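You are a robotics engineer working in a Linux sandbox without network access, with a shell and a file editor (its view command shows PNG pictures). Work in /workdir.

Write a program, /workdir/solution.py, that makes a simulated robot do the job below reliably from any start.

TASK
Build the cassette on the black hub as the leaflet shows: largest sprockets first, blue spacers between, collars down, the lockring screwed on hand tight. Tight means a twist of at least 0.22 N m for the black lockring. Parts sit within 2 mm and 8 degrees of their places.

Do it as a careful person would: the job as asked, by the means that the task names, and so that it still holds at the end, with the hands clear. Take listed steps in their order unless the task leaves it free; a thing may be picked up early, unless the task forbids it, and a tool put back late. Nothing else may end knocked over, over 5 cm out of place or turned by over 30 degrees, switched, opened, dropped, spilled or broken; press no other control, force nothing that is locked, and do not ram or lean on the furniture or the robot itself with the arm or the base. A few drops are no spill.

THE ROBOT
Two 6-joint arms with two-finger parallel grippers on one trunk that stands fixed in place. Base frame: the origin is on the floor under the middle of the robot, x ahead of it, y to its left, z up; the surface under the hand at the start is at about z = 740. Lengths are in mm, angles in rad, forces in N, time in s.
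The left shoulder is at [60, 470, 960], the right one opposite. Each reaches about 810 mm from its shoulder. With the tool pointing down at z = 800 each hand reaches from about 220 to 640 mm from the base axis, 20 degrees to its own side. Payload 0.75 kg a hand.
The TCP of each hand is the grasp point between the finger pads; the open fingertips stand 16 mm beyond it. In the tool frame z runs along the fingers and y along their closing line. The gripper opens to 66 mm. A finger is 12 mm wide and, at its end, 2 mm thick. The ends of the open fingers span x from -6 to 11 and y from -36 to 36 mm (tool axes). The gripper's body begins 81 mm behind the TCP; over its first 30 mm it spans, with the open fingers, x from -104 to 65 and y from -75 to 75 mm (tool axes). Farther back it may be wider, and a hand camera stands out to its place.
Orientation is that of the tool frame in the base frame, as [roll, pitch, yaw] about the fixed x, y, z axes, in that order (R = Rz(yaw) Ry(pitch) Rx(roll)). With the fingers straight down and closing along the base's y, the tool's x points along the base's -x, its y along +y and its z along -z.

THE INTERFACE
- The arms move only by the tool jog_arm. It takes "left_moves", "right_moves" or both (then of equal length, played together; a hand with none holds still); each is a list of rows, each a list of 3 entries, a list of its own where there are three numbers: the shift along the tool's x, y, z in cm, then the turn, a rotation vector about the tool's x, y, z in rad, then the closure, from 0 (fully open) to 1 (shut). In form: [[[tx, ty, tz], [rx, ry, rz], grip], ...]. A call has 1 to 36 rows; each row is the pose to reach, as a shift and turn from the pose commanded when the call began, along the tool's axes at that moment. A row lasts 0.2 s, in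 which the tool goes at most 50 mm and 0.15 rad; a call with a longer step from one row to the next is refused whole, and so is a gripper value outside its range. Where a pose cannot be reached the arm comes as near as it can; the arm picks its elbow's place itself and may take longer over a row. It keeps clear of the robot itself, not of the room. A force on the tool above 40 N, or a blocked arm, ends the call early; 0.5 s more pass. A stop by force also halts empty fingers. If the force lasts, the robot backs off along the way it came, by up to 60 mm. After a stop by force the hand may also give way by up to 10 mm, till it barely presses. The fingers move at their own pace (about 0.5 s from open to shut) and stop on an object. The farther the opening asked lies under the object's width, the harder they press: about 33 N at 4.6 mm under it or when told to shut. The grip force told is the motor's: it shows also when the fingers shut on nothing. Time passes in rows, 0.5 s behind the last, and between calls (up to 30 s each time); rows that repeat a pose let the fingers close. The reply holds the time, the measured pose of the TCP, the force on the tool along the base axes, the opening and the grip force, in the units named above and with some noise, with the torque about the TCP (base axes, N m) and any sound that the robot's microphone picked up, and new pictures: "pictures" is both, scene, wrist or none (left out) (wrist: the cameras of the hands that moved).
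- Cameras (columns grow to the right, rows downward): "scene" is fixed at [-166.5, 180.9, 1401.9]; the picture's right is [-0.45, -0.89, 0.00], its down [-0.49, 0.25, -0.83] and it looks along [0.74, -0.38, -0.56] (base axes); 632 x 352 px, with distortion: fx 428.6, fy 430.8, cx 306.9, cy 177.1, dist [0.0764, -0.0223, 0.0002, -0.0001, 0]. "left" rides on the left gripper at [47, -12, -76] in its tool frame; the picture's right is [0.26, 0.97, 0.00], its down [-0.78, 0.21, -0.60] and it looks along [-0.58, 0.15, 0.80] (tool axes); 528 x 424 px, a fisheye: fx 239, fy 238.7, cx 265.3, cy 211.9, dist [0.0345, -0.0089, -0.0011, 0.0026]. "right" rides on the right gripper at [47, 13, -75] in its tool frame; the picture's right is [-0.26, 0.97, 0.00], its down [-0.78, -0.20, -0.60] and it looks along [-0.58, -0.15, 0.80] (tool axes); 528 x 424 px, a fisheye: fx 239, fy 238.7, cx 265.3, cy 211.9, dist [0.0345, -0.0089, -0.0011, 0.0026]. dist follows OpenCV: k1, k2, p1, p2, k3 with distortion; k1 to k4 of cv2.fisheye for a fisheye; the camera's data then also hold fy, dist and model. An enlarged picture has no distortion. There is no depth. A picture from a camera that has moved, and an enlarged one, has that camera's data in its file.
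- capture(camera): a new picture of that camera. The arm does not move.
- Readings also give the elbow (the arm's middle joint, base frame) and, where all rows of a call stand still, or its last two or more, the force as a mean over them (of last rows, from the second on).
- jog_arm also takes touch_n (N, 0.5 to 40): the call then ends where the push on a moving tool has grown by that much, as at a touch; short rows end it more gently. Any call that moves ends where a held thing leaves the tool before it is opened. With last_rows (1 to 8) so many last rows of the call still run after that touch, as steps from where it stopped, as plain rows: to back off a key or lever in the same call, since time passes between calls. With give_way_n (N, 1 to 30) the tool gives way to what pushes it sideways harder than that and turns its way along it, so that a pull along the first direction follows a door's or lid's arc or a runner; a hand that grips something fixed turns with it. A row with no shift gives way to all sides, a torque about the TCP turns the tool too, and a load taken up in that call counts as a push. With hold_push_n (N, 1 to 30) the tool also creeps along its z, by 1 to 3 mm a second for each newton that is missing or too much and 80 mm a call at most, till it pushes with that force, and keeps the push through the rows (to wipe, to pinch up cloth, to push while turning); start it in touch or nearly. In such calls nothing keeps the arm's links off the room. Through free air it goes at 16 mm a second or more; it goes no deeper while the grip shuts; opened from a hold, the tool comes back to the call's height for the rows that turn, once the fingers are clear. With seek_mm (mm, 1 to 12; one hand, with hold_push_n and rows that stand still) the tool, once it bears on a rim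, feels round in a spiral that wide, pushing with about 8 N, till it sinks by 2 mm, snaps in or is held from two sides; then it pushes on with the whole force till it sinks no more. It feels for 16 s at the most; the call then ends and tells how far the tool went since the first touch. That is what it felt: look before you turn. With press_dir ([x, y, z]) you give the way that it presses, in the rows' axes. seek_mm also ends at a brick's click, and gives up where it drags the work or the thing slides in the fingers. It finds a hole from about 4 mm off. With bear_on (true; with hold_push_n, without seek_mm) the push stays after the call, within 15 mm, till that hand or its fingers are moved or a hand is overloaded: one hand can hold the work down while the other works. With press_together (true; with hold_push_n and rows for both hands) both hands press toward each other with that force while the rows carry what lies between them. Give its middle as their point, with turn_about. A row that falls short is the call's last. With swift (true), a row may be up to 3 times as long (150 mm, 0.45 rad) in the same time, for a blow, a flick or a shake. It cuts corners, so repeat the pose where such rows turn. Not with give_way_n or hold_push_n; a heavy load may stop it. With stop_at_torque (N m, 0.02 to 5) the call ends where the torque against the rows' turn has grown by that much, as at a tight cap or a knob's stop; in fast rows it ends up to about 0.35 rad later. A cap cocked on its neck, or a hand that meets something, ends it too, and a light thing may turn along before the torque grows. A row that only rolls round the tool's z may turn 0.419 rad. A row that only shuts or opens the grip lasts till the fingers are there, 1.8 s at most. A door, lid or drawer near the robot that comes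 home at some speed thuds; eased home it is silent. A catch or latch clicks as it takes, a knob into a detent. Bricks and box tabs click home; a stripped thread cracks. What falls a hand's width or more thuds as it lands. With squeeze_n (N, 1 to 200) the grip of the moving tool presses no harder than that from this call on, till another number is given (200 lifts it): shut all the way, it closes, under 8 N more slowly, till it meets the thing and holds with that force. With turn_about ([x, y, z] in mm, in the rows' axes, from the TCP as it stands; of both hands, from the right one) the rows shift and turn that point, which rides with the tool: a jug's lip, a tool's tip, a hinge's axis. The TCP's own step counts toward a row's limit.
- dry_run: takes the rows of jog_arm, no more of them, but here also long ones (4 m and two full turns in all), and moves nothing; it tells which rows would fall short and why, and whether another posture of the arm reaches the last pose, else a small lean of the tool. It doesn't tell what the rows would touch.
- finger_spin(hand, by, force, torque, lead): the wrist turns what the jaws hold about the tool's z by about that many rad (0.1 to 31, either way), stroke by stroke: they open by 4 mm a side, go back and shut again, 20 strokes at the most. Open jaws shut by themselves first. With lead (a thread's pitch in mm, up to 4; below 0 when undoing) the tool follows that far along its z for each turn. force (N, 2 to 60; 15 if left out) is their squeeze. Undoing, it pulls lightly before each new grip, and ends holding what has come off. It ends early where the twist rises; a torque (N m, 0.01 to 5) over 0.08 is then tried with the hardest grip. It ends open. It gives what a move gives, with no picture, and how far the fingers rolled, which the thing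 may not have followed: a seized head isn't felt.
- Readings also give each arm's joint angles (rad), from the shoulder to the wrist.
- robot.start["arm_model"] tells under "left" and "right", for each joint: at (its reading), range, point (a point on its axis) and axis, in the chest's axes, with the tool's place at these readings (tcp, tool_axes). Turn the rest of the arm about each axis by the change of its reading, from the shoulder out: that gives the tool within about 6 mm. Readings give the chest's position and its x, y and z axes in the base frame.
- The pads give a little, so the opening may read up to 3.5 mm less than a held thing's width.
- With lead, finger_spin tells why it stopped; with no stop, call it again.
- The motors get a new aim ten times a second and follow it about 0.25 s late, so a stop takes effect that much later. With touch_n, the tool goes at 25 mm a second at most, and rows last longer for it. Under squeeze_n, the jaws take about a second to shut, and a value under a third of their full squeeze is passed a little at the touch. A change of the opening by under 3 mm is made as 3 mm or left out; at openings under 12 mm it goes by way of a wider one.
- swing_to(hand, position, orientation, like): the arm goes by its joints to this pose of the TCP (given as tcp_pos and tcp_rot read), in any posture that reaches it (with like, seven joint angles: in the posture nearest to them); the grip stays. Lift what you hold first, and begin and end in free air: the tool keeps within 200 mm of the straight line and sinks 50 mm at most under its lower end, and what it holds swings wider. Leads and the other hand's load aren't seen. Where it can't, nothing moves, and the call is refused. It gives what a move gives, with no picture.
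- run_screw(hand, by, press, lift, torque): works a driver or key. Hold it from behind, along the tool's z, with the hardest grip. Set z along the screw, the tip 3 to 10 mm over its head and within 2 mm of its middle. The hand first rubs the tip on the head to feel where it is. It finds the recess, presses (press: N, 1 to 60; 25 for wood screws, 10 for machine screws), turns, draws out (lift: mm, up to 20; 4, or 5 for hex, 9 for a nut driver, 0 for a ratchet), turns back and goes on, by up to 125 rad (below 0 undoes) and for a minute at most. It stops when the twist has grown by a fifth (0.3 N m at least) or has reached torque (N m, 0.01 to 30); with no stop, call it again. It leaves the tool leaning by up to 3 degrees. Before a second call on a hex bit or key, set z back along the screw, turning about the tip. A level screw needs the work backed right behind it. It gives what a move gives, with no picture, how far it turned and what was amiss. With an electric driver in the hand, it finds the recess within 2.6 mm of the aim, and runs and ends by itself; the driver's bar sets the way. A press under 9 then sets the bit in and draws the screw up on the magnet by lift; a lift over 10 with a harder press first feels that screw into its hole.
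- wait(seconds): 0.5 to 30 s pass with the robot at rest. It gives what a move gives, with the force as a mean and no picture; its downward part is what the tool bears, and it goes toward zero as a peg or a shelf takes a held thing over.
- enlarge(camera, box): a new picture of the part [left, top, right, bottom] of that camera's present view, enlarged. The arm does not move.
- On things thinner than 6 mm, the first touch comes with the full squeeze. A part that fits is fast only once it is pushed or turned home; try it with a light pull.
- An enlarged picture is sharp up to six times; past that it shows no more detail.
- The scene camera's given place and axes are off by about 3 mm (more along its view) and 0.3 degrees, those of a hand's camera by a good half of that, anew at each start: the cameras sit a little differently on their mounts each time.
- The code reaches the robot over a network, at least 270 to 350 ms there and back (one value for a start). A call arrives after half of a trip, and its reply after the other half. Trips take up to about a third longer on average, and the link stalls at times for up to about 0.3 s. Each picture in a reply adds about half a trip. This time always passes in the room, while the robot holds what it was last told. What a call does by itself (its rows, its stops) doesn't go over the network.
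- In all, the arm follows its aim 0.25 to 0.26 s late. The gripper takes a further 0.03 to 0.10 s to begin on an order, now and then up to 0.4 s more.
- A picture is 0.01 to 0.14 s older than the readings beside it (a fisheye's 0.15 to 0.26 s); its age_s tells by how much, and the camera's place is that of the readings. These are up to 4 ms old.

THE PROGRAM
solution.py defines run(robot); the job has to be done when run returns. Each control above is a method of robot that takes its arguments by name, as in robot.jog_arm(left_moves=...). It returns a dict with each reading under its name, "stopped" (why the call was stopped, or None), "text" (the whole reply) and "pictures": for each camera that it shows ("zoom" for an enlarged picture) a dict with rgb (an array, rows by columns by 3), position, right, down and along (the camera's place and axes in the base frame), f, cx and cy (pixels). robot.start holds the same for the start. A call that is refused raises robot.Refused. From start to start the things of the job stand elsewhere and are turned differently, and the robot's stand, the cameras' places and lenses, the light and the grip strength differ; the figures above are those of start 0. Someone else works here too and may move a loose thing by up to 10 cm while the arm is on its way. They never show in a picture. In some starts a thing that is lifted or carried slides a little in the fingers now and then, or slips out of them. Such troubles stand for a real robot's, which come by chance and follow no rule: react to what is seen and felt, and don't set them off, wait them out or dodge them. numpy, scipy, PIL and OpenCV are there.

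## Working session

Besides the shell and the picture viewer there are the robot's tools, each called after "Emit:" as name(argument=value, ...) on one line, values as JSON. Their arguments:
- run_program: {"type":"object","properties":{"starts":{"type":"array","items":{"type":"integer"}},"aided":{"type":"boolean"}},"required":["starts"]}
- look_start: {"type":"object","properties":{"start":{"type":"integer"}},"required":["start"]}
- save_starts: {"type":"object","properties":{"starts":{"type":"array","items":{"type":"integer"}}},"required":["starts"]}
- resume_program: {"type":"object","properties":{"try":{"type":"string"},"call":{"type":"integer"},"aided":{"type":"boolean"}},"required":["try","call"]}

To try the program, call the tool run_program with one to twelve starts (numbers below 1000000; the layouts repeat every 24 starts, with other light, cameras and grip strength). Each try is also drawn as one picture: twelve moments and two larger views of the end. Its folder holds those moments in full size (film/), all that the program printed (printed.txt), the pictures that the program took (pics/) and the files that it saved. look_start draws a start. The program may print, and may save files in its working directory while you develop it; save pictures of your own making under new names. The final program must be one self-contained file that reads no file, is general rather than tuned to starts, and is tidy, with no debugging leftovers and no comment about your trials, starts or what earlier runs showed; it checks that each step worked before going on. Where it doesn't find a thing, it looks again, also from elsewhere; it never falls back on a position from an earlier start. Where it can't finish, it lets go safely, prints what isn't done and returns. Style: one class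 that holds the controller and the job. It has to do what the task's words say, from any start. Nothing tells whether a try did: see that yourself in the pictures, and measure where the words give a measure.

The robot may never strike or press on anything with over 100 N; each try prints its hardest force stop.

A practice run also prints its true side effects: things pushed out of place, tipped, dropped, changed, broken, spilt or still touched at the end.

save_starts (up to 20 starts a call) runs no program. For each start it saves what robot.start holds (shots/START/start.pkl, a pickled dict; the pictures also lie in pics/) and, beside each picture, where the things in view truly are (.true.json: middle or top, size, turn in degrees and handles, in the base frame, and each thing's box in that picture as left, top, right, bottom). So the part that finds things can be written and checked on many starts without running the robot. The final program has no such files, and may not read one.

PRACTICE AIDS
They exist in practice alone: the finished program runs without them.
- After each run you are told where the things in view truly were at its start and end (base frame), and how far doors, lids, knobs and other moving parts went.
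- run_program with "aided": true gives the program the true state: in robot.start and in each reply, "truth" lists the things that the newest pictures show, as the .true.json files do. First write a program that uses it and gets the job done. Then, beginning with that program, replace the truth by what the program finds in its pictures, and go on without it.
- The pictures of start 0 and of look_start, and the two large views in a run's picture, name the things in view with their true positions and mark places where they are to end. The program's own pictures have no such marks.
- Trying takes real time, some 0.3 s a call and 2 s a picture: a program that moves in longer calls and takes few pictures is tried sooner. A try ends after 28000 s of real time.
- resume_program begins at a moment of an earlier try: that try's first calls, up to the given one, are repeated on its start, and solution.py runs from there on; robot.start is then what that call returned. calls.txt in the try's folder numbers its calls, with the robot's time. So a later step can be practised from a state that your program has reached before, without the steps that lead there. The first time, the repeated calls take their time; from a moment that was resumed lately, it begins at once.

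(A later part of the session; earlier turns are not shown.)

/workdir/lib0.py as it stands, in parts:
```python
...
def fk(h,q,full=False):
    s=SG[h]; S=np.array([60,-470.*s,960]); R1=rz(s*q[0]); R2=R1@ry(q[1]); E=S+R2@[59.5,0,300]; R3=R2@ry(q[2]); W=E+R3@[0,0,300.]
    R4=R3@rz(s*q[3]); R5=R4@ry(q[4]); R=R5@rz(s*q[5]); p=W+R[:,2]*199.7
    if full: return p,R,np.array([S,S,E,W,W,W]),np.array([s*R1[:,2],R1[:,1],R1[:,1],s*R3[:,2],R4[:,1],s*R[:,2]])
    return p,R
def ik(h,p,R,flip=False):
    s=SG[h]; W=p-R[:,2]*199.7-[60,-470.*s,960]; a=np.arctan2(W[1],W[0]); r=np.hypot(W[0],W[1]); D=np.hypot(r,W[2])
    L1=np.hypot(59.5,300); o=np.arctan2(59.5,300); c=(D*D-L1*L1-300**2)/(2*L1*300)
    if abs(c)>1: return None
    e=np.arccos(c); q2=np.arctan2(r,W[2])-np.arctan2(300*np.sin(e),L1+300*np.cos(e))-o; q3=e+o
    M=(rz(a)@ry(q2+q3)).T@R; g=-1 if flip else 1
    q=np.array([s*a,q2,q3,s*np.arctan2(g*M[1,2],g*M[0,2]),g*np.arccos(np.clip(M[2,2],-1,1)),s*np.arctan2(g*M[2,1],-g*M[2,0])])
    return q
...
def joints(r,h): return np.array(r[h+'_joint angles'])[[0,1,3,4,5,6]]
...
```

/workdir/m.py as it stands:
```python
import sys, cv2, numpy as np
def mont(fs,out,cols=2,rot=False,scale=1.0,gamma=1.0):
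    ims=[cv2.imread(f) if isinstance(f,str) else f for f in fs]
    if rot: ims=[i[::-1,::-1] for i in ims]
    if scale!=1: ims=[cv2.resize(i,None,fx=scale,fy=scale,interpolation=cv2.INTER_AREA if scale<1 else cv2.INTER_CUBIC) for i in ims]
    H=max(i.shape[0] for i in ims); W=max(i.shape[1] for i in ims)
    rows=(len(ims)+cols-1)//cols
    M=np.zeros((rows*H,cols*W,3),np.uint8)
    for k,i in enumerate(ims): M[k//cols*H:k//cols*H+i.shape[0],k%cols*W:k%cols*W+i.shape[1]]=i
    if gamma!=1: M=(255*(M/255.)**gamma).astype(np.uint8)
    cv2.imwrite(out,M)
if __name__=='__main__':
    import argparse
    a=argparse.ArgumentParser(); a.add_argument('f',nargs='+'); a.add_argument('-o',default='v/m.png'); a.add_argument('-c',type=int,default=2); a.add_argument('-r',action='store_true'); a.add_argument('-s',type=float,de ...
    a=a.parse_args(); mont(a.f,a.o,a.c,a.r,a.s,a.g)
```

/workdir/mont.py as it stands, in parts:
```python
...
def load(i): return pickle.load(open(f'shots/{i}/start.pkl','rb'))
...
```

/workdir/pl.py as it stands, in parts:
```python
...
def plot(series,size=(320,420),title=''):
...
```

```bash
cd /workdir; python3 - <<'E'
from lib0 import *; from pl import *
L=pickle.load(open('runs/009_start3/log.pkl','rb'))
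ims=[]
for h in ('right','left'):
    i0=[i for i,e in enumerate(L) if e[0]=='swing' and e[1]==h][0]
    print(L[i0][4]['text'][-330:]); print('before swing',np.degrees(joints(L[i0-1][4],h)-ik(h,*L[i0][2:4])).round(2),'after',np.degrees(joints(L[i0][4],h)-ik(h,*L[i0][2:4])).round(2), ik(h,*L[i0][2:4]).round(2))
    E=[e for e in L[i0:] if e[1]==h][:-1]
    qc=np.degrees([ik(h,e[2],e[3]) for e in E]); q=np.degrees([joints(e[4],h) for e in E])
    for j in range(6): ims.append(plot([(qc[:,j]-qc[0,j],q[:,j]-qc[:,j])],size=(220,420),title=f'{h} j{j+1}: lag vs cmd'))
    for i,e in enumerate(E):
        if e[0]=='wait' and E[i-1][0]!='wait': print([x[4][h+'_tcp_pos'] for x in E[i-1:i+2]])
    print([x[4][h+'_tcp_pos'] for x in E[-8:]])
print(L[-1][1]['text'])
import m; m.mont(ims,'v/m.png',3)
E
```

```text
0.127, -2.841]
right_ft_force: [-6.3, -1.7, -0.1]
right_moment: [0.07, -0.12, 0.0]
right_opening: 66.0
right_gripper_force: 0.1
right_joint angles: [0.255, 0.627, 0.0, 1.098, 0.007, 1.29, -0.047]
right_elbow: [277.0, -413.9, 1167.9]
chest position: [0.1, 0.1, 959.8]
chest axes: [[1.0, 0.0, 0.0], [0.0, 1.0, 0.0], [0.0, 0.0, 1.0]]
before swing [-0.06 -0.49  0.67  0.55 -0.07 -0.1 ] after [-0.06  0.26  0.67  0.04 -0.19 -0.1 ] [ 0.26  0.62  1.09  0.01  1.29 -0.05]
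[[577.7, -324.7, 904.5], [577.1, -324.6, 903.9], [576.4, -324.5, 902.4]]
[[573.3, -322.6, 892.1], [574.0, -322.5, 891.9], [573.8, -323.0, 891.8]]
[[597.2, -336.9, 921.8], [597.6, -337.1, 922.8], [598.4, -337.3, 925.5]]
[[601.4, -339.3, 939.1], [600.9, -338.2, 938.4], [600.7, -338.0, 938.3]]
[[578.0, -325.5, 905.3], [577.4, -325.6, 903.8], [576.3, -325.4, 902.2]]
[[576.3, -325.4, 902.2], [575.2, -325.2, 901.8], [575.2, -325.1, 901.8], [575.1, -324.7, 901.3], [574.3, -323.7, 900.2], [574.3, -323.6, 900.0], [573.0, -323.6, 898.9], [573.1, -323.5, 898.9]]
1, -0.023, -3.14]
right_ft_force: [5.0, 0.5, 0.4]
right_moment: [0.04, -0.14, -0.02]
right_opening: 66.0
right_gripper_force: 0.1
right_joint angles: [-0.037, -0.37, 0.0, 1.963, 0.0, 1.571, -0.038]
right_elbow: [6.9, -468.1, 1261.0]
chest position: [0.1, 0.1, 959.8]
chest axes: [[1.0, 0.0, 0.0], [0.0, 1.0, 0.0], [0.0, 0.0, 1.0]]
before swing [ 0.11 -0.38 -0.13  1.07  0.35 -0.85] after [ 0.11  0.25 -0.13  0.56  0.18 -0.44] [ 1.09  0.55  1.69 -2.22  0.92  0.89]
[[445.3, 2.9, 974.6], [445.0, 3.2, 973.7], [444.6, 3.4, 971.5]]
[[440.8, 4.5, 952.8], [441.8, 4.6, 953.5], [442.6, 4.0, 955.6]]
[[454.7, -1.0, 989.8], [455.1, -1.2, 991.5], [455.5, -1.5, 994.5]]
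[[456.5, -2.5, 1012.4], [456.3, -2.1, 1011.1], [455.5, -2.0, 1009.8]]
[[445.2, 3.9, 973.4], [444.6, 4.1, 971.8], [444.1, 4.4, 970.0]]
[[444.1, 4.4, 970.0], [444.0, 4.4, 969.8], [443.4, 3.8, 969.4], [443.3, 3.9, 969.1], [443.2, 4.0, 969.0], [443.4, 4.9, 968.4], [442.9, 4.6, 968.1], [442.5, 4.6, 967.8]]
every row is in reach
```

View /workdir/v/m.png

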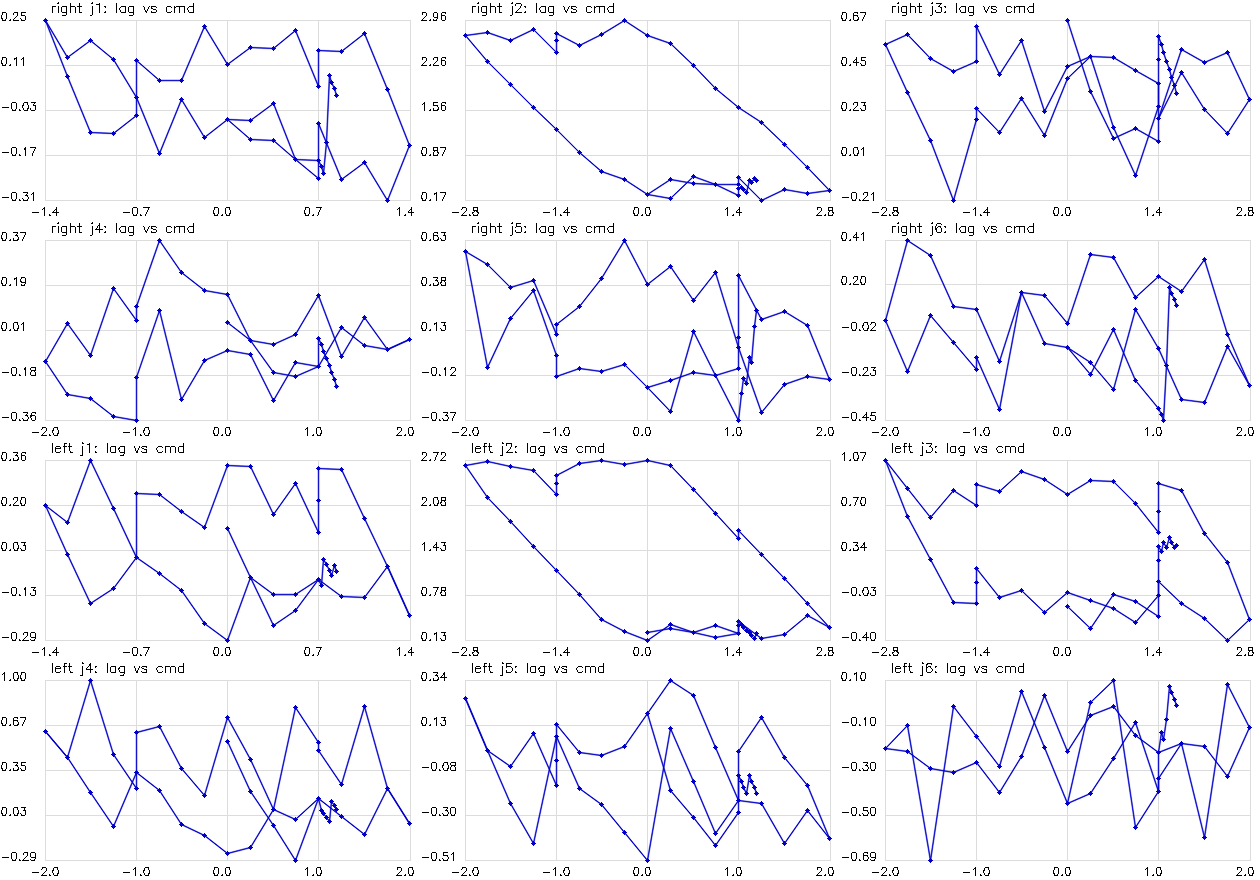

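```bash
cd /workdir; python3 - <<'E'
from lib0 import *
np.set_printoptions(linewidth=220,suppress=True,precision=3)
L=pickle.load(open('runs/009_start3/log.pkl','rb'))
for h in ('right','left'):
    i0=[i for i,e in enumerate(L) if e[0]=='swing' and e[1]==h][0]
    E=[e for e in L[i0:] if e[1]==h][:-1]
    for e in E[-13:]:
        q=joints(e[4],h); print(e[0],e[4]['t'],ik(h,e[2],e[3])*1000,q*1000,np.array(e[4][h+'_tcp_pos']),(fk(h,q)[0]-e[4][h+'_tcp_pos']).round(1))
# idle arm noise
for h,o in (('right','left'),('left','right')):
    E=[e for e in L if e[1]==h and e[0]=='go'][10:40]
    print(o,np.std([e[4][o+'_tcp_pos'] for e in E],0),np.std([joints(e[4],o) for e in E],0)*1000,np.std(np.abs([e[4][o+'_tcp_rot'] for e in E]),0)*1000)
    print(np.array([e[4][o+'_tcp_pos'] for e in E])[:12].T)
E
```

```text
go 75.1 [ 259.078  628.63  1092.398   10.638 1297.57   -41.016] [ 257.  632. 1101.    9. 1292.  -45.] [ 586.1 -329.9  920.5] [ 0.1 -0.  -0.4]
go 76.2 [ 262.132  634.739 1098.507   14.914 1301.846  -36.74 ] [ 260.  644. 1101.   10. 1304.  -37.] [ 582.8 -328.7  913.2] [ 0.1 -0.2  0.2]
go 77.2 [ 265.186  640.848 1104.615   19.19  1306.122  -32.464] [ 262.  648. 1103.   17. 1304.  -37.] [ 582.1 -327.1  910.6] [-0.5  0.4 -0. ]
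go 78.3 [ 268.241  646.956 1110.724   23.466 1310.398  -28.188] [ 264.  651. 1115.   21. 1304.  -35.] [ 578.  -325.5  905.3] [ 0.  -0.3 -0. ]
wait 80.2 [ 268.241  646.956 1110.724   23.466 1310.398  -28.188] [ 264.  651. 1119.   21. 1304.  -35.] [ 577.4 -325.6  903.8] [-0.4 -0.4  0.2]
wait 86.0 [ 268.241  646.956 1110.724   23.466 1310.398  -28.188] [ 265.  653. 1121.   23. 1304.  -35.] [ 576.3 -325.4  902.2] [-0.1  0.1  0.1]
go 87.0 [ 268.59   647.654 1111.422   23.955 1310.887  -27.699] [ 265.  654. 1121.   23. 1307.  -35.] [ 575.2 -325.2  901.8] [ 0.4 -0.3 -0. ]
go 88.1 [ 268.939  648.352 1112.12    24.443 1311.375  -27.211] [ 265.  654. 1121.   23. 1309.  -35.] [ 575.2 -325.1  901.8] [-0.  -0.5 -0.1]
go 89.2 [ 269.288  649.051 1112.818   24.932 1311.864  -26.722] [ 267.  654. 1121.   23. 1309.  -30.] [ 575.1 -324.7  901.3] [-0.2  0.1  0.4]
go 90.3 [ 269.637  649.749 1113.517   25.421 1312.353  -26.233] [ 271.  658. 1121.   23. 1312.  -23.] [ 574.3 -323.7  900.2] [-0.8  1.  -0.6]
go 91.3 [ 269.986  650.447 1114.215   25.91  1312.842  -25.744] [ 271.  658. 1121.   23. 1312.  -23.] [ 574.3 -323.6  900. ] [-0.8  0.9 -0.4]
go 92.4 [ 270.335  651.145 1114.913   26.398 1313.33   -25.256] [ 271.  660. 1121.   23. 1316.  -23.] [ 573.  -323.6  898.9] [-0.4  0.6 -0.4]
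go 93.5 [ 270.684  651.843 1115.611   26.887 1313.819  -24.767] [ 271.  660. 1121.   23. 1318.  -23.] [ 573.1 -323.5  898.9] [-0.9  0.4 -0.4]
go 173.0 [ 1090.12    553.787  1694.315 -2211.437   921.116   895.037] [ 1089.   560.  1693. -2215.   923.   894.] [448.8   0.1 991.8] [ 0.4  0.3 -0.1]
go 174.2 [ 1093.175   559.896  1700.423 -2207.161   925.392   899.313] [ 1091.   564.  1698. -2206.   923.   899.] [448.2   1.1 986.2] [0.1 0.4 0.3]
go 175.2 [ 1096.229   566.005  1706.532 -2202.885   929.668   903.589] [ 1094.   572.  1702. -2203.   923.   901.] [446.6   1.3 979.7] [ 0.2 -0.1  0.2]
go 176.3 [ 1099.283   572.113  1712.64  -2198.609   933.944   907.865] [ 1098.   576.  1712. -2196.   930.   904.] [445.2   3.9 973.4] [-0.5 -0.9  0.7]
wait 178.1 [ 1099.283   572.113  1712.64  -2198.609   933.944   907.865] [ 1098.   578.  1717. -2196.   932.   904.] [444.6   4.1 971.8] [-0.3  0.  -0.4]
wait 183.9 [ 1099.283   572.113  1712.64  -2198.609   933.944   907.865] [ 1098.   579.  1719. -2196.   932.   904.] [444.1   4.4 970. ] [0.  0.1 0.1]
go 185.0 [ 1099.633   572.812  1713.339 -2198.12    934.433   908.354] [ 1098.   579.  1719. -2197.   932.   906.] [444.    4.4 969.8] [ 0.1 -0.1  0.3]
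go 186.1 [ 1099.982   573.51   1714.037 -2197.632   934.922   908.842] [ 1100.   579.  1721. -2197.   932.   906.] [443.4   3.8 969.4] [-0.4  0.1 -0. ]
go 187.1 [ 1100.331   574.208  1714.735 -2197.143   935.41    909.331] [ 1100.   579.  1721. -2197.   932.   908.] [443.3   3.9 969.1] [-0.3  0.   0.3]
go 188.2 [ 1100.68    574.906  1715.433 -2196.654   935.899   909.82 ] [ 1100.   579.  1723. -2197.   934.   911.] [443.2   4.  969. ] [-0.3  0.5 -0. ]
go 189.2 [ 1101.029   575.604  1716.131 -2196.166   936.388   910.308] [ 1100.   579.  1723. -2194.   934.   911.] [443.4   4.9 968.4] [-0.4 -0.   0.3]
go 190.3 [ 1101.378   576.302  1716.829 -2195.677   936.876   910.797] [ 1101.   579.  1723. -2194.   934.   911.] [442.9   4.6 968.1] [-0.4 -0.1  0.6]
go 191.3 [ 1101.727   577.     1717.527 -2195.188   937.365   911.286] [ 1101.   581.  1724. -2194.   934.   911.] [442.5   4.6 967.8] [-0.   0.1 -0.7]
left [0.274 0.05  0.498] [0.    2.491 0.    0.    0.    0.   ] [0.    2.217 0.921]
[[ 299.6  299.6  299.5  299.3  299.3  299.3  299.3  299.2  299.2  299.2  299.2  299.1]
 [ 482.9  482.9  482.9  482.9  482.9  482.9  482.9  482.9  482.9  482.9  482.9  482.8]
 [1056.3 1056.4 1056.4 1056.6 1056.6 1056.7 1056.7 1056.8 1056.8 1056.8 1056.9 1057.2]]
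right [0.218 0.153 0.589] [0.98  1.731 0.359 0.    0.    0.359] [0.    1.673 0.629]
[[ 301.3  301.2  301.2  301.1  300.7  300.7  300.7  300.7  300.7  300.7  300.7  300.8]
 [-479.1 -479.1 -479.2 -479.2 -479.6 -479.6 -479.6 -479.6 -479.6 -479.6 -479.6 -479.5]
 [1055.1 1055.1 1055.1 1055.1 1055.4 1055.5 1055.6 1055.6 1055.6 1055.7 1055.7 1056.1]]
```

```bash
mkdir -p /workdir/src; cd /workdir; cat > src/a_head.py <<'E'
"""Builds the cassette on the black hub.

The hand cameras first survey the bench, which also calibrates both arms.  Each part is then found, gripped,
measured in the fingers, lined up with the splines of the freehub by sight, slid on and checked.  The lockring
is screwed on last.  Lengths are in mm and angles in rad; poses are 4 x 4 matrices.
"""
from types import SimpleNamespace as Record

import cv2
import numpy as np
from scipy.ndimage import map_coordinates
from scipy.spatial.transform import Rotation

DEG = np.pi / 180
UP = np.array([0.0, 0.0, 1.0])
TABLE_Z = 740.0
E
cat > src/b_geom.py <<'E'


# ---------------------------------------------------------------- poses and least squares

def pose(R=None, p=(0, 0, 0)):
    T = np.eye(4)
    if R is not None:
        T[:3, :3] = R
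    T[:3, 3] = p
    return T


def shift(x, y, z):
    return pose(p=(x, y, z))


def turn(vector):
    return pose(cv2.Rodrigues(np.array(vector, float))[0])


def turn_z(angle):
    c, s = np.cos(angle), np.sin(angle)
    return np.array([[c, -s, 0, 0], [s, c, 0, 0], [0, 0, 1, 0], [0, 0, 0, 1]])


def turn_y(angle):
    c, s = np.cos(angle), np.sin(angle)
    return np.array([[c, 0, s, 0], [0, 1, 0, 0], [-s, 0, c, 0], [0, 0, 0, 1]])


def inverse(T):
    return pose(T[:3, :3].T, -T[:3, :3].T @ T[:3, 3])


def carry(T, points):
    return np.asarray(points, float) @ T[:3, :3].T + T[:3, 3]


def rotvec(T):
    return Rotation.from_matrix(T[:3, :3]).as_rotvec()


def nudged(T, x):
    """T shifted by x[:3] and turned by x[3:6] in its own axes."""
    return T @ pose(turn(x[3:6])[:3, :3], x[:3])


def blend(A, B, share):
    return pose(A[:3, :3] @ turn(share * rotvec(inverse(A) @ B))[:3, :3], A[:3, 3] + share * (B[:3, 3] - A[:3, 3]))


def unit(v):
    v = np.asarray(v, float)
    return v / np.maximum(np.linalg.norm(v, axis=-1, keepdims=True), 1e-9)


def level(angle):
    return np.stack([np.cos(angle), np.sin(angle), np.zeros_like(angle)], -1)


def wrap(angle, period=2 * np.pi):
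    return (angle + period / 2) % period - period / 2


def solve(residual, x, spread, scale, rounds=3):
    """Robust Gauss-Newton fit.  x has a prior of zero with the given spread; residuals over scale count less."""
    x = np.array(x, float)
    free = np.flatnonzero(spread)
    steps = np.eye(len(x))[free] * spread
    for _ in range(rounds):
        r = residual(x)
        J = np.array([residual(x + 1e-3 * step) - r for step in steps]).T * 1e3
        dx = np.zeros(len(free))
        for _ in range(3):
            weight = 1 / (scale ** 2 + (r + J @ dx) ** 2)
            H = J.T @ (J * weight[:, None]) + np.eye(len(free))
            dx = -np.linalg.solve(H, J.T @ (weight * r) + x[free] / spread[free])
        x += dx @ steps
    return x


# ---------------------------------------------------------------- arms

SIDE = {"left": -1, "right": 1}
UPPER_ARM = np.array([59.5, 0.0, 300.0])
FOREARM = 300.0
HAND = 199.7
JOINT_RANGE = np.array([[-3.05, 3.05], [-1.81, 1.22], [0.2, 3.1], [-3.05, 3.05], [-1.83, 2.19], [-3.05, 3.05]])
# Errors of an arm: joint zeros (6), bending under weight (2), base pose (6) and camera mount (6).
ERROR_MEAN = np.r_[np.zeros(6), 0.02 * DEG, 0.12 * DEG, np.zeros(12)]
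ERROR_SPREAD = np.r_[np.array([1, 1, 1, 2.5, 2.5, 2.5, 0.03, 0.08]) * DEG, [5] * 3, [0.3 * DEG] * 3,
                     [1.5] * 3, [0.2 * DEG] * 3]


def shoulder(hand):
    return np.array([60.0, -470.0 * SIDE[hand], 960.0])


def links(hand, q):
    """The poses of the elbow, the wrist and the tool."""
    s = SIDE[hand]
    elbow = pose(p=shoulder(hand)) @ turn_z(s * q[0]) @ turn_y(q[1]) @ pose(p=UPPER_ARM)
    wrist = elbow @ turn_y(q[2]) @ shift(0, 0, FOREARM)
    return elbow, wrist, wrist @ turn_z(s * q[3]) @ turn_y(q[4]) @ turn_z(s * q[5]) @ shift(0, 0, HAND)


def forward(hand, q):
    return links(hand, q)[2]


def joints_for(hand, T):
    """The joint angles, elbow up and wrist bent down, that put the tool at T; None if it is too far."""
    s = SIDE[hand]
    w = T[:3, 3] - HAND * T[:3, 2] - shoulder(hand)
    upper, offset = np.linalg.norm(UPPER_ARM), np.arctan2(UPPER_ARM[0], UPPER_ARM[2])
    cosine = (w @ w - upper ** 2 - FOREARM ** 2) / (2 * upper * FOREARM)
    if abs(cosine) > 1:
        return None
    bend, heading = np.arccos(cosine), np.arctan2(w[1], w[0])
    lean = np.arctan2(np.hypot(w[0], w[1]), w[2]) - np.arctan2(FOREARM * np.sin(bend), upper + FOREARM * cosine)
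    M = (turn_z(heading) @ turn_y(lean + bend)).T @ pose(T[:3, :3])
    return np.array([s * heading, lean - offset, bend + offset, s * np.arctan2(M[1, 2], M[0, 2]),
                     np.arccos(np.clip(M[2, 2], -1, 1)), s * np.arctan2(M[2, 1], -M[2, 0])])


def joint_margin(q):
    """How far the arm is from a joint's end, from full stretch and from a straight wrist."""
    if q is None:
        return -1.0
    return min((q - JOINT_RANGE[:, 0]).min(), (JOINT_RANGE[:, 1] - q).min(), q[4] - 0.1)


def weight_torques(hand, q):
    """The torque of the arm's own weight at the shoulder and the elbow (N m)."""
    elbow, wrist, tool = links(hand, q)
    out = level(SIDE[hand] * q[0]) / 1000
    e, w, h = ((p - shoulder(hand)) @ out for p in (elbow[:3, 3], wrist[:3, 3], carry(tool, (0, 0, -110))))
    return 9.81 * np.array([0.4 * e + 0.35 * (e + w) + 0.9 * h, 0.35 * (w - e) + 0.9 * (h - e)])


def joint_errors(hand, q, errors):
    return errors[:6] + np.r_[0, errors[6:8] * weight_torques(hand, q), 0, 0, 0]


def base_error(hand, errors):
    return nudged(pose(p=shoulder(hand)), errors[8:14]) @ pose(p=-shoulder(hand))


def true_tool(hand, q, errors):
    return base_error(hand, errors) @ forward(hand, q + joint_errors(hand, q, errors))


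def true_joints(hand, T, errors):
    """The readings at which the tool is truly at T."""
    q = joints_for(hand, inverse(base_error(hand, errors)) @ T)
    return None if q is None else q - joint_errors(hand, q, errors)


def true_camera(view, errors):
    return true_tool(view.hand, view.q, errors) @ nudged(view.mount, errors[14:20])


def read_joints(hand, reply):
    """The joint readings, refined by the finer reading of the tool's pose."""
    q = np.delete(reply[hand + "_joint angles"], 2)
    goal = pose(Rotation.from_euler("xyz", reply[hand + "_tcp_rot"]).as_matrix(), reply[hand + "_tcp_pos"])

    def residual(x):
        off = inverse(goal) @ forward(hand, q + x)
        return np.r_[off[:3, 3] / 0.15, rotvec(off) / 0.0007] / 10

    return q + solve(residual, np.zeros(6), np.full(6, 0.001), 0.1, rounds=1)
E
cat > src/c_cam.py <<'E'


# ---------------------------------------------------------------- pictures

def picture_pose(picture):
    axes = np.array([picture["right"], picture["down"], picture["along"]], float).T
    return pose(Rotation.from_matrix(axes).as_matrix(), picture["position"])


def make_view(picture, hand, q, balance=None):
    """A hand camera's picture with its lens data, and its colours in units of the bench's grey."""
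    rgb = cv2.GaussianBlur(np.asarray(picture["rgb"], np.float32), (0, 0), 0.7 if "dist" in picture else 1.0)
    if balance is None:
        top = rgb.max(2)
        plain = (rgb.sum(2) > 150) & (top - rgb.min(2) < 0.3 * top) & (top < 245)
        balance = np.median(rgb[plain], 0) if plain.sum() > 500 else np.full(3, 128, np.float32)
    T = picture_pose(picture)
    return Record(hand=hand, q=q, mount=inverse(forward(hand, q)) @ T, T=T, rgb=rgb / balance, balance=balance,
                  focal=np.array([picture["f"], picture.get("fy", picture["f"])]),
                  centre=np.array([picture["cx"], picture["cy"]]), fisheye=picture.get("dist"))


def fisheye_radius(angle, k):
    a2 = angle ** 2
    return angle * (1 + a2 * (k[0] + a2 * (k[1] + a2 * (k[2] + a2 * k[3]))))


def project(view, points, T=None):
    T = view.T if T is None else T
    c = (np.asarray(points, float) - T[:3, 3]) @ T[:3, :3]
    if view.fisheye is None:
        scale = 1 / np.maximum(c[..., 2], 1e-3)
    else:
        r = np.maximum(np.hypot(c[..., 0], c[..., 1]), 1e-9)
        scale = fisheye_radius(np.minimum(np.arctan2(r, c[..., 2]), 1.5), view.fisheye) / r
    return c[..., :2] * scale[..., None] * view.focal + view.centre


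def sample(image, pixels, fill=0.0):
    where = [pixels[..., 1], pixels[..., 0]]
    if image.ndim == 2:
        return map_coordinates(image, where, order=1, cval=fill)
    return np.stack([map_coordinates(image[..., c], where, order=1, cval=fill) for c in range(image.shape[2])], -1)


def plane_image(view, T, half, step):
    """The picture as it would be painted on the x-y plane of T, for +-half mm about its origin."""
    ticks = np.arange(-round(half / step), round(half / step) + 1) * step
    x, y = np.meshgrid(ticks, ticks)
    pixels = project(view, carry(T, np.stack([x, y, np.zeros_like(x)], -1))).astype(np.float32)
    return cv2.remap(view.rgb, pixels[..., 0], pixels[..., 1], cv2.INTER_LINEAR)


def tint(rgb, colour):
    """About 1 where the colour is seen and about 0 on anything grey, whatever the brightness."""
    r, g, b = np.moveaxis(rgb, -1, 0)
    total = r + g + b + 0.12
    if colour == "wood":
        return np.minimum(r - b, 4 * (g - b)) / total / 0.25
    if colour == "blue":
        return (b - r) / total / 0.2
    return (r - 2 * g + b) / total / 0.5


def edge_normals(view, points, tangents):
    """Pixels of edge points, and the unit normals there: to the right of the tangent, seen from the camera."""
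    pixels = project(view, points)
    along = unit(project(view, points + 0.2 * tangents) - pixels)
    return pixels, np.stack([-along[:, 1], along[:, 0]], -1)


def peaks(strength, offsets, allowed, reach):
    """The best allowed peak in each row, near ones preferred: its offset and its strength."""
    inner = strength[:, 1:-1]
    is_peak = (inner >= strength[:, :-2]) & (inner >= strength[:, 2:]) & allowed[:, 1:-1]
    k = 1 + np.argmax(np.where(is_peak, inner * (1 - 0.4 * (offsets[1:-1] / reach) ** 2), 0), 1)
    rows = np.arange(len(k))
    before, at, after = strength[rows, k - 1], strength[rows, k], strength[rows, k + 1]
    fine = 0.5 * (before - after) / np.minimum(before - 2 * at + after, -1e-6)
    return offsets[k] + (offsets[1] - offsets[0]) * np.clip(fine, -1, 1), at * is_peak[rows, k - 1]


def colour_edges(view, points, tangents, colour, reach):
    """Where a coloured thing ends against the bright bench, within reach pixels of these outline points."""
    pixels, normals = edge_normals(view, points, tangents)
    offsets = np.arange(-reach - 4, reach + 4.01, 0.5)
    rgb = sample(view.rgb, pixels[:, None] + normals[:, None] * offsets[:, None])
    cue = tint(rgb, colour)
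    allowed = (cue[:, 2:-14] > 0.45) & (np.abs(cue[:, 14:-2]) < 0.4) & (rgb[:, 16:].mean(-1) > 0.3)
    offset, strength = peaks(cue[:, 6:-10] - cue[:, 10:-6], offsets[8:-8], allowed, reach)
    return Record(pixels=pixels + normals * offset[:, None], normals=normals, seen=strength > 0.25)


def edge_misses(view, points, edges, T=None):
    return ((project(view, points, T) - edges.pixels) * edges.normals).sum(1)[edges.seen]
E
cat > src/d_bench.py <<'E'


# ---------------------------------------------------------------- the boards and the hub's foot on the bench

SLABS = {"board": Record(length=236.6, width=144.2, height=4.5, colour="wood"),
         "holder": Record(length=210.7, width=100.5, height=3.6, colour="wood"),
         "foot": Record(length=118.3, width=88.0, height=3.5, colour="blue")}


def slab_pose(place):
    return shift(place[0], place[1], TABLE_Z) @ turn_z(place[2])


def slab_outline(slab, eye):
    """Points and tangents of a slab's outline as seen from eye, in the slab's own frame."""
    points, tangents = [], []
    for k in range(4):
        out, along = level(k * np.pi / 2), level((k + 1) * np.pi / 2)
        depth, span = (slab.length, slab.width) if k % 2 == 0 else (slab.width, slab.length)
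        t = np.linspace(-0.46, 0.46, 20)[:, None] * span
        points.append(out * depth / 2 + along * t + UP * slab.height * (eye @ out < depth / 2))
        tangents.append(np.tile(along, (len(t), 1)))
    return np.vstack(points), np.vstack(tangents)


def slab_edges(view, name, place, reach):
    T = slab_pose(place)
    points, tangents = slab_outline(SLABS[name], carry(inverse(T), view.T[:3, 3]))
    edges = colour_edges(view, carry(T, points), tangents @ T[:3, :3].T, SLABS[name].colour, reach)
    edges.points = points
    return edges


def rectangle_match(evidence, slab, step):
    """For each pixel of a map, the best score and heading of the slab lying there with a free rim around it."""
    ticks = np.arange(-round(0.7 * slab.length / step), round(0.7 * slab.length / step) + 1) * step
    x, y = np.meshgrid(ticks, ticks)
    best, heading = np.full(evidence.shape, -9, np.float32), np.zeros(evidence.shape)
    for angle in np.arange(-180, 0, 4) * DEG:
        u, v = x * np.cos(angle) + y * np.sin(angle), y * np.cos(angle) - x * np.sin(angle)
        outside = np.maximum(np.abs(u) - slab.length / 2, np.abs(v) - slab.width / 2)
        inner, rim = outside < -3, (outside > 3) & (outside < 18)
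        kernel = inner / inner.sum() - 0.5 * rim / rim.sum()
        score = cv2.filter2D(evidence, -1, kernel.astype(np.float32), borderType=cv2.BORDER_CONSTANT)
        heading[score > best] = angle
        best = np.maximum(best, score)
    return best, heading


def find_slabs(views):
    """Rough places (x, y, heading) of the slabs that these views show, by name."""
    half, step = 500, 4.0
    centre = shift(450, -100, TABLE_Z + 4)
    maps = [plane_image(view, centre, half, step) for view in views]
    grey = [(m.mean(-1) > 0.45) & (np.abs(tint(m, "wood")) < 0.3) for m in maps]
    evidence = {colour: np.clip(sum((tint(m, colour) > 0.45) * (m.mean(-1) > 0.08) - 0.7 * g
                                    for m, g in zip(maps, grey)), -0.7, 1).astype(np.float32)
                for colour in ("wood", "blue")}
    ticks = np.arange(len(maps[0])) * step - half
    x, y = np.meshgrid(ticks + centre[0, 3], ticks + centre[1, 3])
    found = {}
    for name, slab in SLABS.items():
        score, heading = rectangle_match(evidence[slab.colour], slab, step)
        for other in found.values():
            distance = np.hypot(x - other[0], y - other[1])
            score[(distance < 150) if slab.colour == "wood" else (distance > 400)] = -9
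        k = np.unravel_index(np.argmax(score), score.shape)
        if score[k] > 0.45:
            found[name] = np.array([x[k], y[k], heading[k]])
    return found


def adjust_bench(views, places, errors, reaches):
    """Fits the arms' errors and the slabs' places to the outlines in all views; returns the outline points seen."""
    names, hands = list(places), sorted({view.hand for view in views})
    size = len(ERROR_MEAN)
    start = np.array([places[name] for name in names])
    spread = np.r_[np.tile(ERROR_SPREAD, len(hands)), np.tile([60, 60, 0.3], len(names))]
    x = np.r_[np.concatenate([errors[hand] - ERROR_MEAN for hand in hands]), np.zeros(start.size)]

    def unpack(x):
        return ({hand: ERROR_MEAN + x[k * size:(k + 1) * size] for k, hand in enumerate(hands)},
                dict(zip(names, start + x[len(hands) * size:].reshape(-1, 3))))

    def residual(x):
        arm_errors, slab_places = unpack(x)
        misses = []
        for view, found in zip(views, measured):
            T = true_camera(view, arm_errors[view.hand])
            misses += [edge_misses(view, carry(slab_pose(slab_places[name]), edges.points), edges, T)
                       for name, edges in found.items()]
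        return np.concatenate(misses)

    for reach in reaches:
        measured = []
        for view in views:
            view.T = true_camera(view, errors[view.hand])
            measured.append({name: slab_edges(view, name, places[name], reach) for name in names})
        x = solve(residual, x, spread, 0.4 + reach / 5, rounds=1)
        for known, fitted in zip((errors, places), unpack(x)):
            known.update(fitted)
    for view in views:
        view.T = true_camera(view, errors[view.hand])
    return [{name: int((np.abs(edge_misses(view, carry(slab_pose(places[name]), edges.points), edges)) < 1).sum())
             for name, edges in found.items()} for view, found in zip(views, measured)]
E
cat > build.py <<'E'
import glob,sys
parts=sorted(glob.glob('/workdir/src/[a-y]_*.py'))
core=''.join(open(p).read() for p in parts)
open('/workdir/core.py','w').write(core)
if len(sys.argv)>1:
    open('/workdir/solution.py','w').write(core+''.join(open(p).read() for p in sys.argv[1:] if p!='final'))
E
python3 build.py; cat > t1.py <<'E'
from core import *
import pickle,json,time
np.set_printoptions(linewidth=200,suppress=True,precision=1)
for i in range(24):
    s=pickle.load(open(f'shots/{i}/start.pkl','rb')); t=time.time()
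    v=make_view(s['pictures']['right'],'right',read_joints('right',s))
    f=find_slabs([v]); T={}
    for c in ['scene','left','right']:
        for x in json.load(open(f'shots/{i}/pics/000_{c}.true.json'))['things']: T[x['name']]=x['centre'][:2]+[x['yaw']]
    print(i,{k:(a*[1,1,57.3]).round().tolist() for k,a in f.items()},T.get('peg board'),T.get('sprocket holder'),T.get('cassette leaflet'))
E
python3 t1.py
```

```text
0 {'board': [450.0, -320.0, -96.0], 'holder': [406.0, 16.0, -76.0], 'foot': [498.0, -144.0, -84.0]} [457.0, -287.0, -98.0] [418.0, 56.0, -75.0] None
1 {'board': [486.0, -368.0, -88.0], 'foot': [526.0, -140.0, -84.0]} [465.0, -334.0, -86.0] [460.0, 52.0, -118.0] None
2 {'board': [534.0, -404.0, -84.0], 'holder': [430.0, 24.0, -80.0], 'foot': [502.0, -156.0, -88.0]} None [428.0, 76.0, -77.0] None
3 {'board': [546.0, -332.0, -56.0], 'foot': [526.0, -96.0, -84.0]} None [518.0, 85.0, -85.0] None
4 {'board': [430.0, -300.0, -108.0], 'holder': [398.0, -28.0, -124.0], 'foot': [494.0, -116.0, -88.0]} [431.0, -285.0, -111.0] [411.0, -11.0, -126.0] [750.0, -102.0, -82.0]
5 {'board': [630.0, -260.0, -64.0], 'holder': [406.0, 84.0, -116.0], 'foot': [502.0, -84.0, -76.0]} None [424.0, 67.0, -121.0] None
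6 {'board': [534.0, -308.0, -72.0], 'holder': [402.0, -16.0, -108.0], 'foot': [498.0, -124.0, -92.0]} None [410.0, 3.0, -109.0] None
7 {'board': [498.0, -352.0, -88.0], 'foot': [490.0, -112.0, -88.0]} None [504.0, 90.0, -102.0] None
8 {'board': [478.0, -280.0, -88.0], 'holder': [442.0, 144.0, -80.0], 'foot': [482.0, -68.0, -88.0]} None [481.0, 90.0, -84.0] None
9 {'board': [406.0, -200.0, -72.0], 'holder': [462.0, 76.0, -64.0], 'foot': [518.0, -112.0, -92.0]} [392.0, -188.0, -76.0] [461.0, 86.0, -69.0] None
10 {'board': [394.0, -268.0, -80.0], 'holder': [478.0, 64.0, -72.0], 'foot': [494.0, -108.0, -88.0]} None None None
11 {'board': [498.0, -316.0, -104.0], 'holder': [470.0, 80.0, -84.0], 'foot': [502.0, -112.0, -88.0]} [494.0, -312.0, -106.0] [483.0, 86.0, -82.0] None
12 {'board': [458.0, -328.0, -100.0], 'foot': [506.0, -132.0, -84.0]} [445.0, -298.0, -103.0] [431.0, 122.0, -100.0] None
13 {'board': [526.0, -312.0, -72.0], 'holder': [430.0, 88.0, -60.0], 'foot': [498.0, -108.0, -84.0]} [527.0, -317.0, -75.0] [446.0, 91.0, -60.0] None
14 {'board': [482.0, -316.0, -64.0], 'holder': [410.0, 116.0, -56.0], 'foot': [498.0, -92.0, -88.0]} [489.0, -333.0, -64.0] [422.0, 94.0, -55.0] None
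15 {'board': [398.0, -340.0, -56.0], 'foot': [518.0, -144.0, -88.0]} [397.0, -309.0, -55.0] [495.0, 71.0, -69.0] None
16 {'board': [570.0, -320.0, -112.0], 'holder': [406.0, 100.0, -96.0], 'foot': [494.0, -100.0, -88.0]} None [426.0, 99.0, -98.0] None
17 {'board': [422.0, -216.0, -56.0], 'foot': [502.0, -88.0, -92.0]} [428.0, -237.0, -54.0] [452.0, 83.0, -103.0] None
18 {'board': [386.0, -208.0, -76.0], 'holder': [498.0, 128.0, -80.0], 'foot': [494.0, -88.0, -84.0]} [395.0, -224.0, -76.0] [518.0, 94.0, -82.0] None
19 {'board': [390.0, -296.0, -112.0], 'holder': [438.0, 32.0, -120.0]} [390.0, -296.0, -117.0] [452.0, 29.0, -123.0] None
20 {'board': [558.0, -340.0, -92.0], 'holder': [446.0, 100.0, -76.0], 'foot': [502.0, -124.0, -88.0]} [557.0, -325.0, -94.0] [452.0, 120.0, -74.0] None
21 {'board': [458.0, -352.0, -100.0], 'holder': [470.0, 72.0, -72.0], 'foot': [530.0, -120.0, -84.0]} [435.0, -334.0, -100.0] [452.0, 88.0, -72.0] None
22 {'board': [554.0, -368.0, -56.0], 'holder': [434.0, 36.0, -76.0]} [536.0, -355.0, -61.0] [436.0, 58.0, -76.0] None
23 {'board': [482.0, -376.0, -132.0], 'holder': [458.0, 76.0, -80.0], 'foot': [498.0, -124.0, -92.0]} [500.0, -361.0, -127.0] [463.0, 93.0, -80.0] None
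```

```bash
cd /workdir; python3 - <<'E'
s=open('src/d_bench.py').read()
s=s.replace('''    for reach in reaches:
        measured = []
        for view in views:
            view.T = true_camera(view, errors[view.hand])
            measured.append({name: slab_edges(view, name, places[name], reach) for name in names})
        x = solve(residual, x, spread, 0.4 + reach / 5, rounds=1)
        for known, fitted in zip((errors, places), unpack(x)):
            known.update(fitted)
    for view in views:
        view.T = true_camera(view, errors[view.hand])
''','''    for reach in reaches:
        measured = [{name: slab_edges(view, name, places[name], reach) for name in names} for view in views]
        x = solve(residual, x, spread, 0.4 + reach / 5, rounds=1)
        for known, fitted in zip((errors, places), unpack(x)):
            known.update(fitted)
        for view in views:
            view.T = true_camera(view, errors[view.hand])
''')
s=s.replace('''def adjust_bench(''','''def align_view(view, places):
    """Turns a view whose direction is some degrees off till the slabs cover their colours."""
    grid = np.array([(u, v, 0) for u in np.linspace(-0.46, 0.46, 12) for v in np.linspace(-0.45, 0.45, 7)])
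    grey = (view.rgb.mean(-1) > 0.45) & (np.abs(tint(view.rgb, "wood")) < 0.3)
    layers = [(cv2.GaussianBlur((tint(view.rgb, SLABS[name].colour) > 0.45) - grey.astype(np.float32), (0, 0), 2),
               carry(slab_pose(place), grid * (SLABS[name].length, SLABS[name].width, 0)))
              for name, place in places.items()]
    tries = [view.T @ turn(np.array([a, b, c]) * DEG)
             for a in np.arange(-9, 9.1, 1.5) for b in np.arange(-9, 9.1, 1.5) for c in np.arange(-6, 6.1, 2)]
    view.T = max(tries, key=lambda T: sum(sample(image, project(view, points, T)).sum() for image, points in layers))


def adjust_bench(''')
open('src/d_bench.py','w').write(s)
E
python3 build.py; cat > t2.py <<'E'
from core import *
import pickle,json,time,sys
np.set_printoptions(linewidth=200,suppress=True,precision=2)
run=sys.argv[1]
L=pickle.load(open(run+'/log.pkl','rb')); s=L[-1][1]
V={h:[make_view(e[4]['pictures'][h],h,read_joints(h,e[4])) for e in L if e[0]=='go' and e[1]==h and e[4].get('pictures')] for h in SIDE}
def calib(views,seq=True):
    v0=make_view(s['pictures']['right'],'right',read_joints('right',s))
    places=find_slabs([v0]); errors={h:ERROR_MEAN.copy() for h in SIDE}; used=[v0]
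    adjust_bench(used,places,errors,(12,8,5,3))
    for k,v in enumerate(views):
        v.T=true_camera(v,errors[v.hand]); used.append(v)
        if seq or k<8:
            align_view(v,places); n=adjust_bench(used,places,errors,(8,4,2.5))
    used.pop(0)
    n=adjust_bench(used,places,errors,(4,2,2))
    return places,errors,n
t=time.time()
mix=[v for p in zip(V['right'],V['left']) for v in p]
P,E,n=calib(mix,False); print(time.time()-t,{k:a*[1,1,57.3] for k,a in P.items()})
for h in E: print(h,E[h][:8]/DEG,E[h][8:11],E[h][11:14]/DEG,E[h][14:17],E[h][17:]/DEG)
pickle.dump((P,E),open(run+'/cal.pkl','wb'))
DOWN=turn_y(np.pi)
tests={'right':[shift(510,-105,910)@DOWN,shift(500,-300,780)@DOWN],'left':[shift(450,60,830)@DOWN,shift(470,-90,900)@turn_z(-.4)@pose(np.array([[0,0,1],[1,0,0],[0,1,0.]]))]}
for k in range(0,25,5):
    t=time.time(); p,e,n=calib(V['right'][k:k+5]+V['left'][k:k+5]); o=f'{time.time()-t:.1f}s '
    G=slab_pose(P['foot'])@inverse(slab_pose(p['foot'])); 
    for h in SIDE:
        o+=f' {h} mount {e[h][14:17]-E[h][14:17]}'
        for T in tests[h]:
            q=joints_for(h,T); A=true_tool(h,q,E[h]); B=G@true_tool(h,q,e[h]); o+=f' {B[:3,3]-A[:3,3]} {np.linalg.norm(rotvec(inverse(A)@B))/DEG:.2f}'
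    print(o)
E
python3 t2.py runs/008_start0 > a.txt & python3 t2.py runs/008_start4 > b.txt; wait; cat a.txt b.txt
```

```text
6.431419849395752 {'board': array([ 468.46, -286.  ,  -97.56]), 'holder': array([428.76,  56.5 , -74.91]), 'foot': array([ 520.95, -104.83,  -89.72])}
left [ 0.24 -0.26  0.61 -0.7  -3.46 -1.54  0.03 -0.13] [-0.65  0.49 -5.56] [-0.   -0.03 -0.02] [ 0.36 -1.32  0.78] [-0.24  0.13  0.1 ]
right [-0.2   0.12  0.1   0.91 -3.34 -0.89  0.01 -0.05] [ 0.67 -0.56 -1.14] [ 0.02  0.15 -0.02] [ 1.17 -0.3   2.58] [-0.02  0.05  0.01]
5.3s  left mount [-1.05  0.95 -0.17] [ 1.22  1.52 -0.27] 0.53 [-0.96  0.64 -0.11] 0.46 right mount [-1.41 -0.3  -1.35] [ 0.21 -1.22 -0.98] 0.33 [-1.11 -0.39 -1.46] 0.34
5.9s  left mount [-0.33  0.47  0.87] [1.3  0.37 1.76] 0.16 [-0.77 -0.07  1.21] 0.73 right mount [ 0.01 -0.1   0.49] [ 0.74 -0.3   0.28] 0.32 [0.25 0.49 0.36] 0.38
5.7s  left mount [0.51 0.19 3.25] [-0.85 -0.68  3.96] 0.08 [-2.03 -2.09  3.28] 0.92 right mount [ 0.48  0.47 -0.38] [-0.81  0.05 -1.29] 0.23 [ 0.32  0.12 -0.24] 0.23
6.5s  left mount [-1.06  0.73  2.21] [-1.69  1.25  1.9 ] 0.19 [-2.52  0.93  2.32] 0.21 right mount [-0.39 -0.21  0.08] [-0.3  -0.54  0.08] 0.10 [0.19 0.   0.03] 0.15
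6.0s  left mount [-0.06  0.68 -1.15] [-0.8  -0.87 -1.11] 0.20 [ 1.21 -0.51 -0.83] 0.78 right mount [-1.83  0.03 -0.2 ] [-0.53 -0.34 -0.03] 0.21 [-0.72  0.27  0.55] 0.39
6.391131162643433 {'board': array([ 434.4 , -283.13, -110.9 ]), 'holder': array([ 413.78,   -9.33, -125.7 ]), 'foot': array([ 513.27, -102.9 ,  -89.7 ])}
left [ 0.71 -0.27  0.31 -2.81 -1.95  1.5  -0.    0.03] [-1.46 -1.07 -1.34] [ 0.1   0.26 -0.06] [-0.22  0.07 -2.31] [0.23 0.01 0.  ]
right [-0.26 -0.5   0.24  1.33 -1.12  2.09  0.03 -0.03] [ 1.48  1.03 -3.59] [ 0.07  0.19 -0.02] [ 0.55  0.15 -0.36] [-0.09  0.02  0.03]
5.5s  left mount [-0.02 -0.33  1.21] [-0.21  0.51  0.89] 0.18 [-0.69  0.54  0.76] 0.09 right mount [ 0.12 -0.03  0.25] [-0.    0.    1.61] 0.22 [0.3  0.08 1.7 ] 0.32
6.1s  left mount [ 0.06 -0.41  0.41] [-0.05  0.22  0.5 ] 0.10 [-0.46  0.25  0.48] 0.15 right mount [-0.01 -0.05  0.59] [ 0.81 -0.49  1.32] 0.25 [ 1.93 -0.41  1.16] 0.15
5.1s  left mount [ 0.07 -0.82  0.26] [-0.46  0.32  0.15] 0.13 [-0.88  0.33 -0.5 ] 0.17 right mount [0.43 0.22 0.64] [-0.52 -0.15  0.49] 0.06 [ 0.41 -0.02  0.81] 0.09
6.1s  left mount [0.21 0.1  0.51] [-0.09 -0.25  1.05] 0.25 [-0.67 -0.42  0.76] 0.23 right mount [-0.41  0.06  1.34] [-0.68 -0.54  0.75] 0.19 [-0.3  -0.31  1.3 ] 0.24
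6.1s  left mount [-0.02 -0.51  0.42] [-0.68  0.2   0.4 ] 0.14 [-0.35  0.29  0.33] 0.20 right mount [-1.14 -0.38 -1.25] [-0.27  0.01 -1.55] 0.18 [ 0.19  0.48 -1.14] 0.17
```

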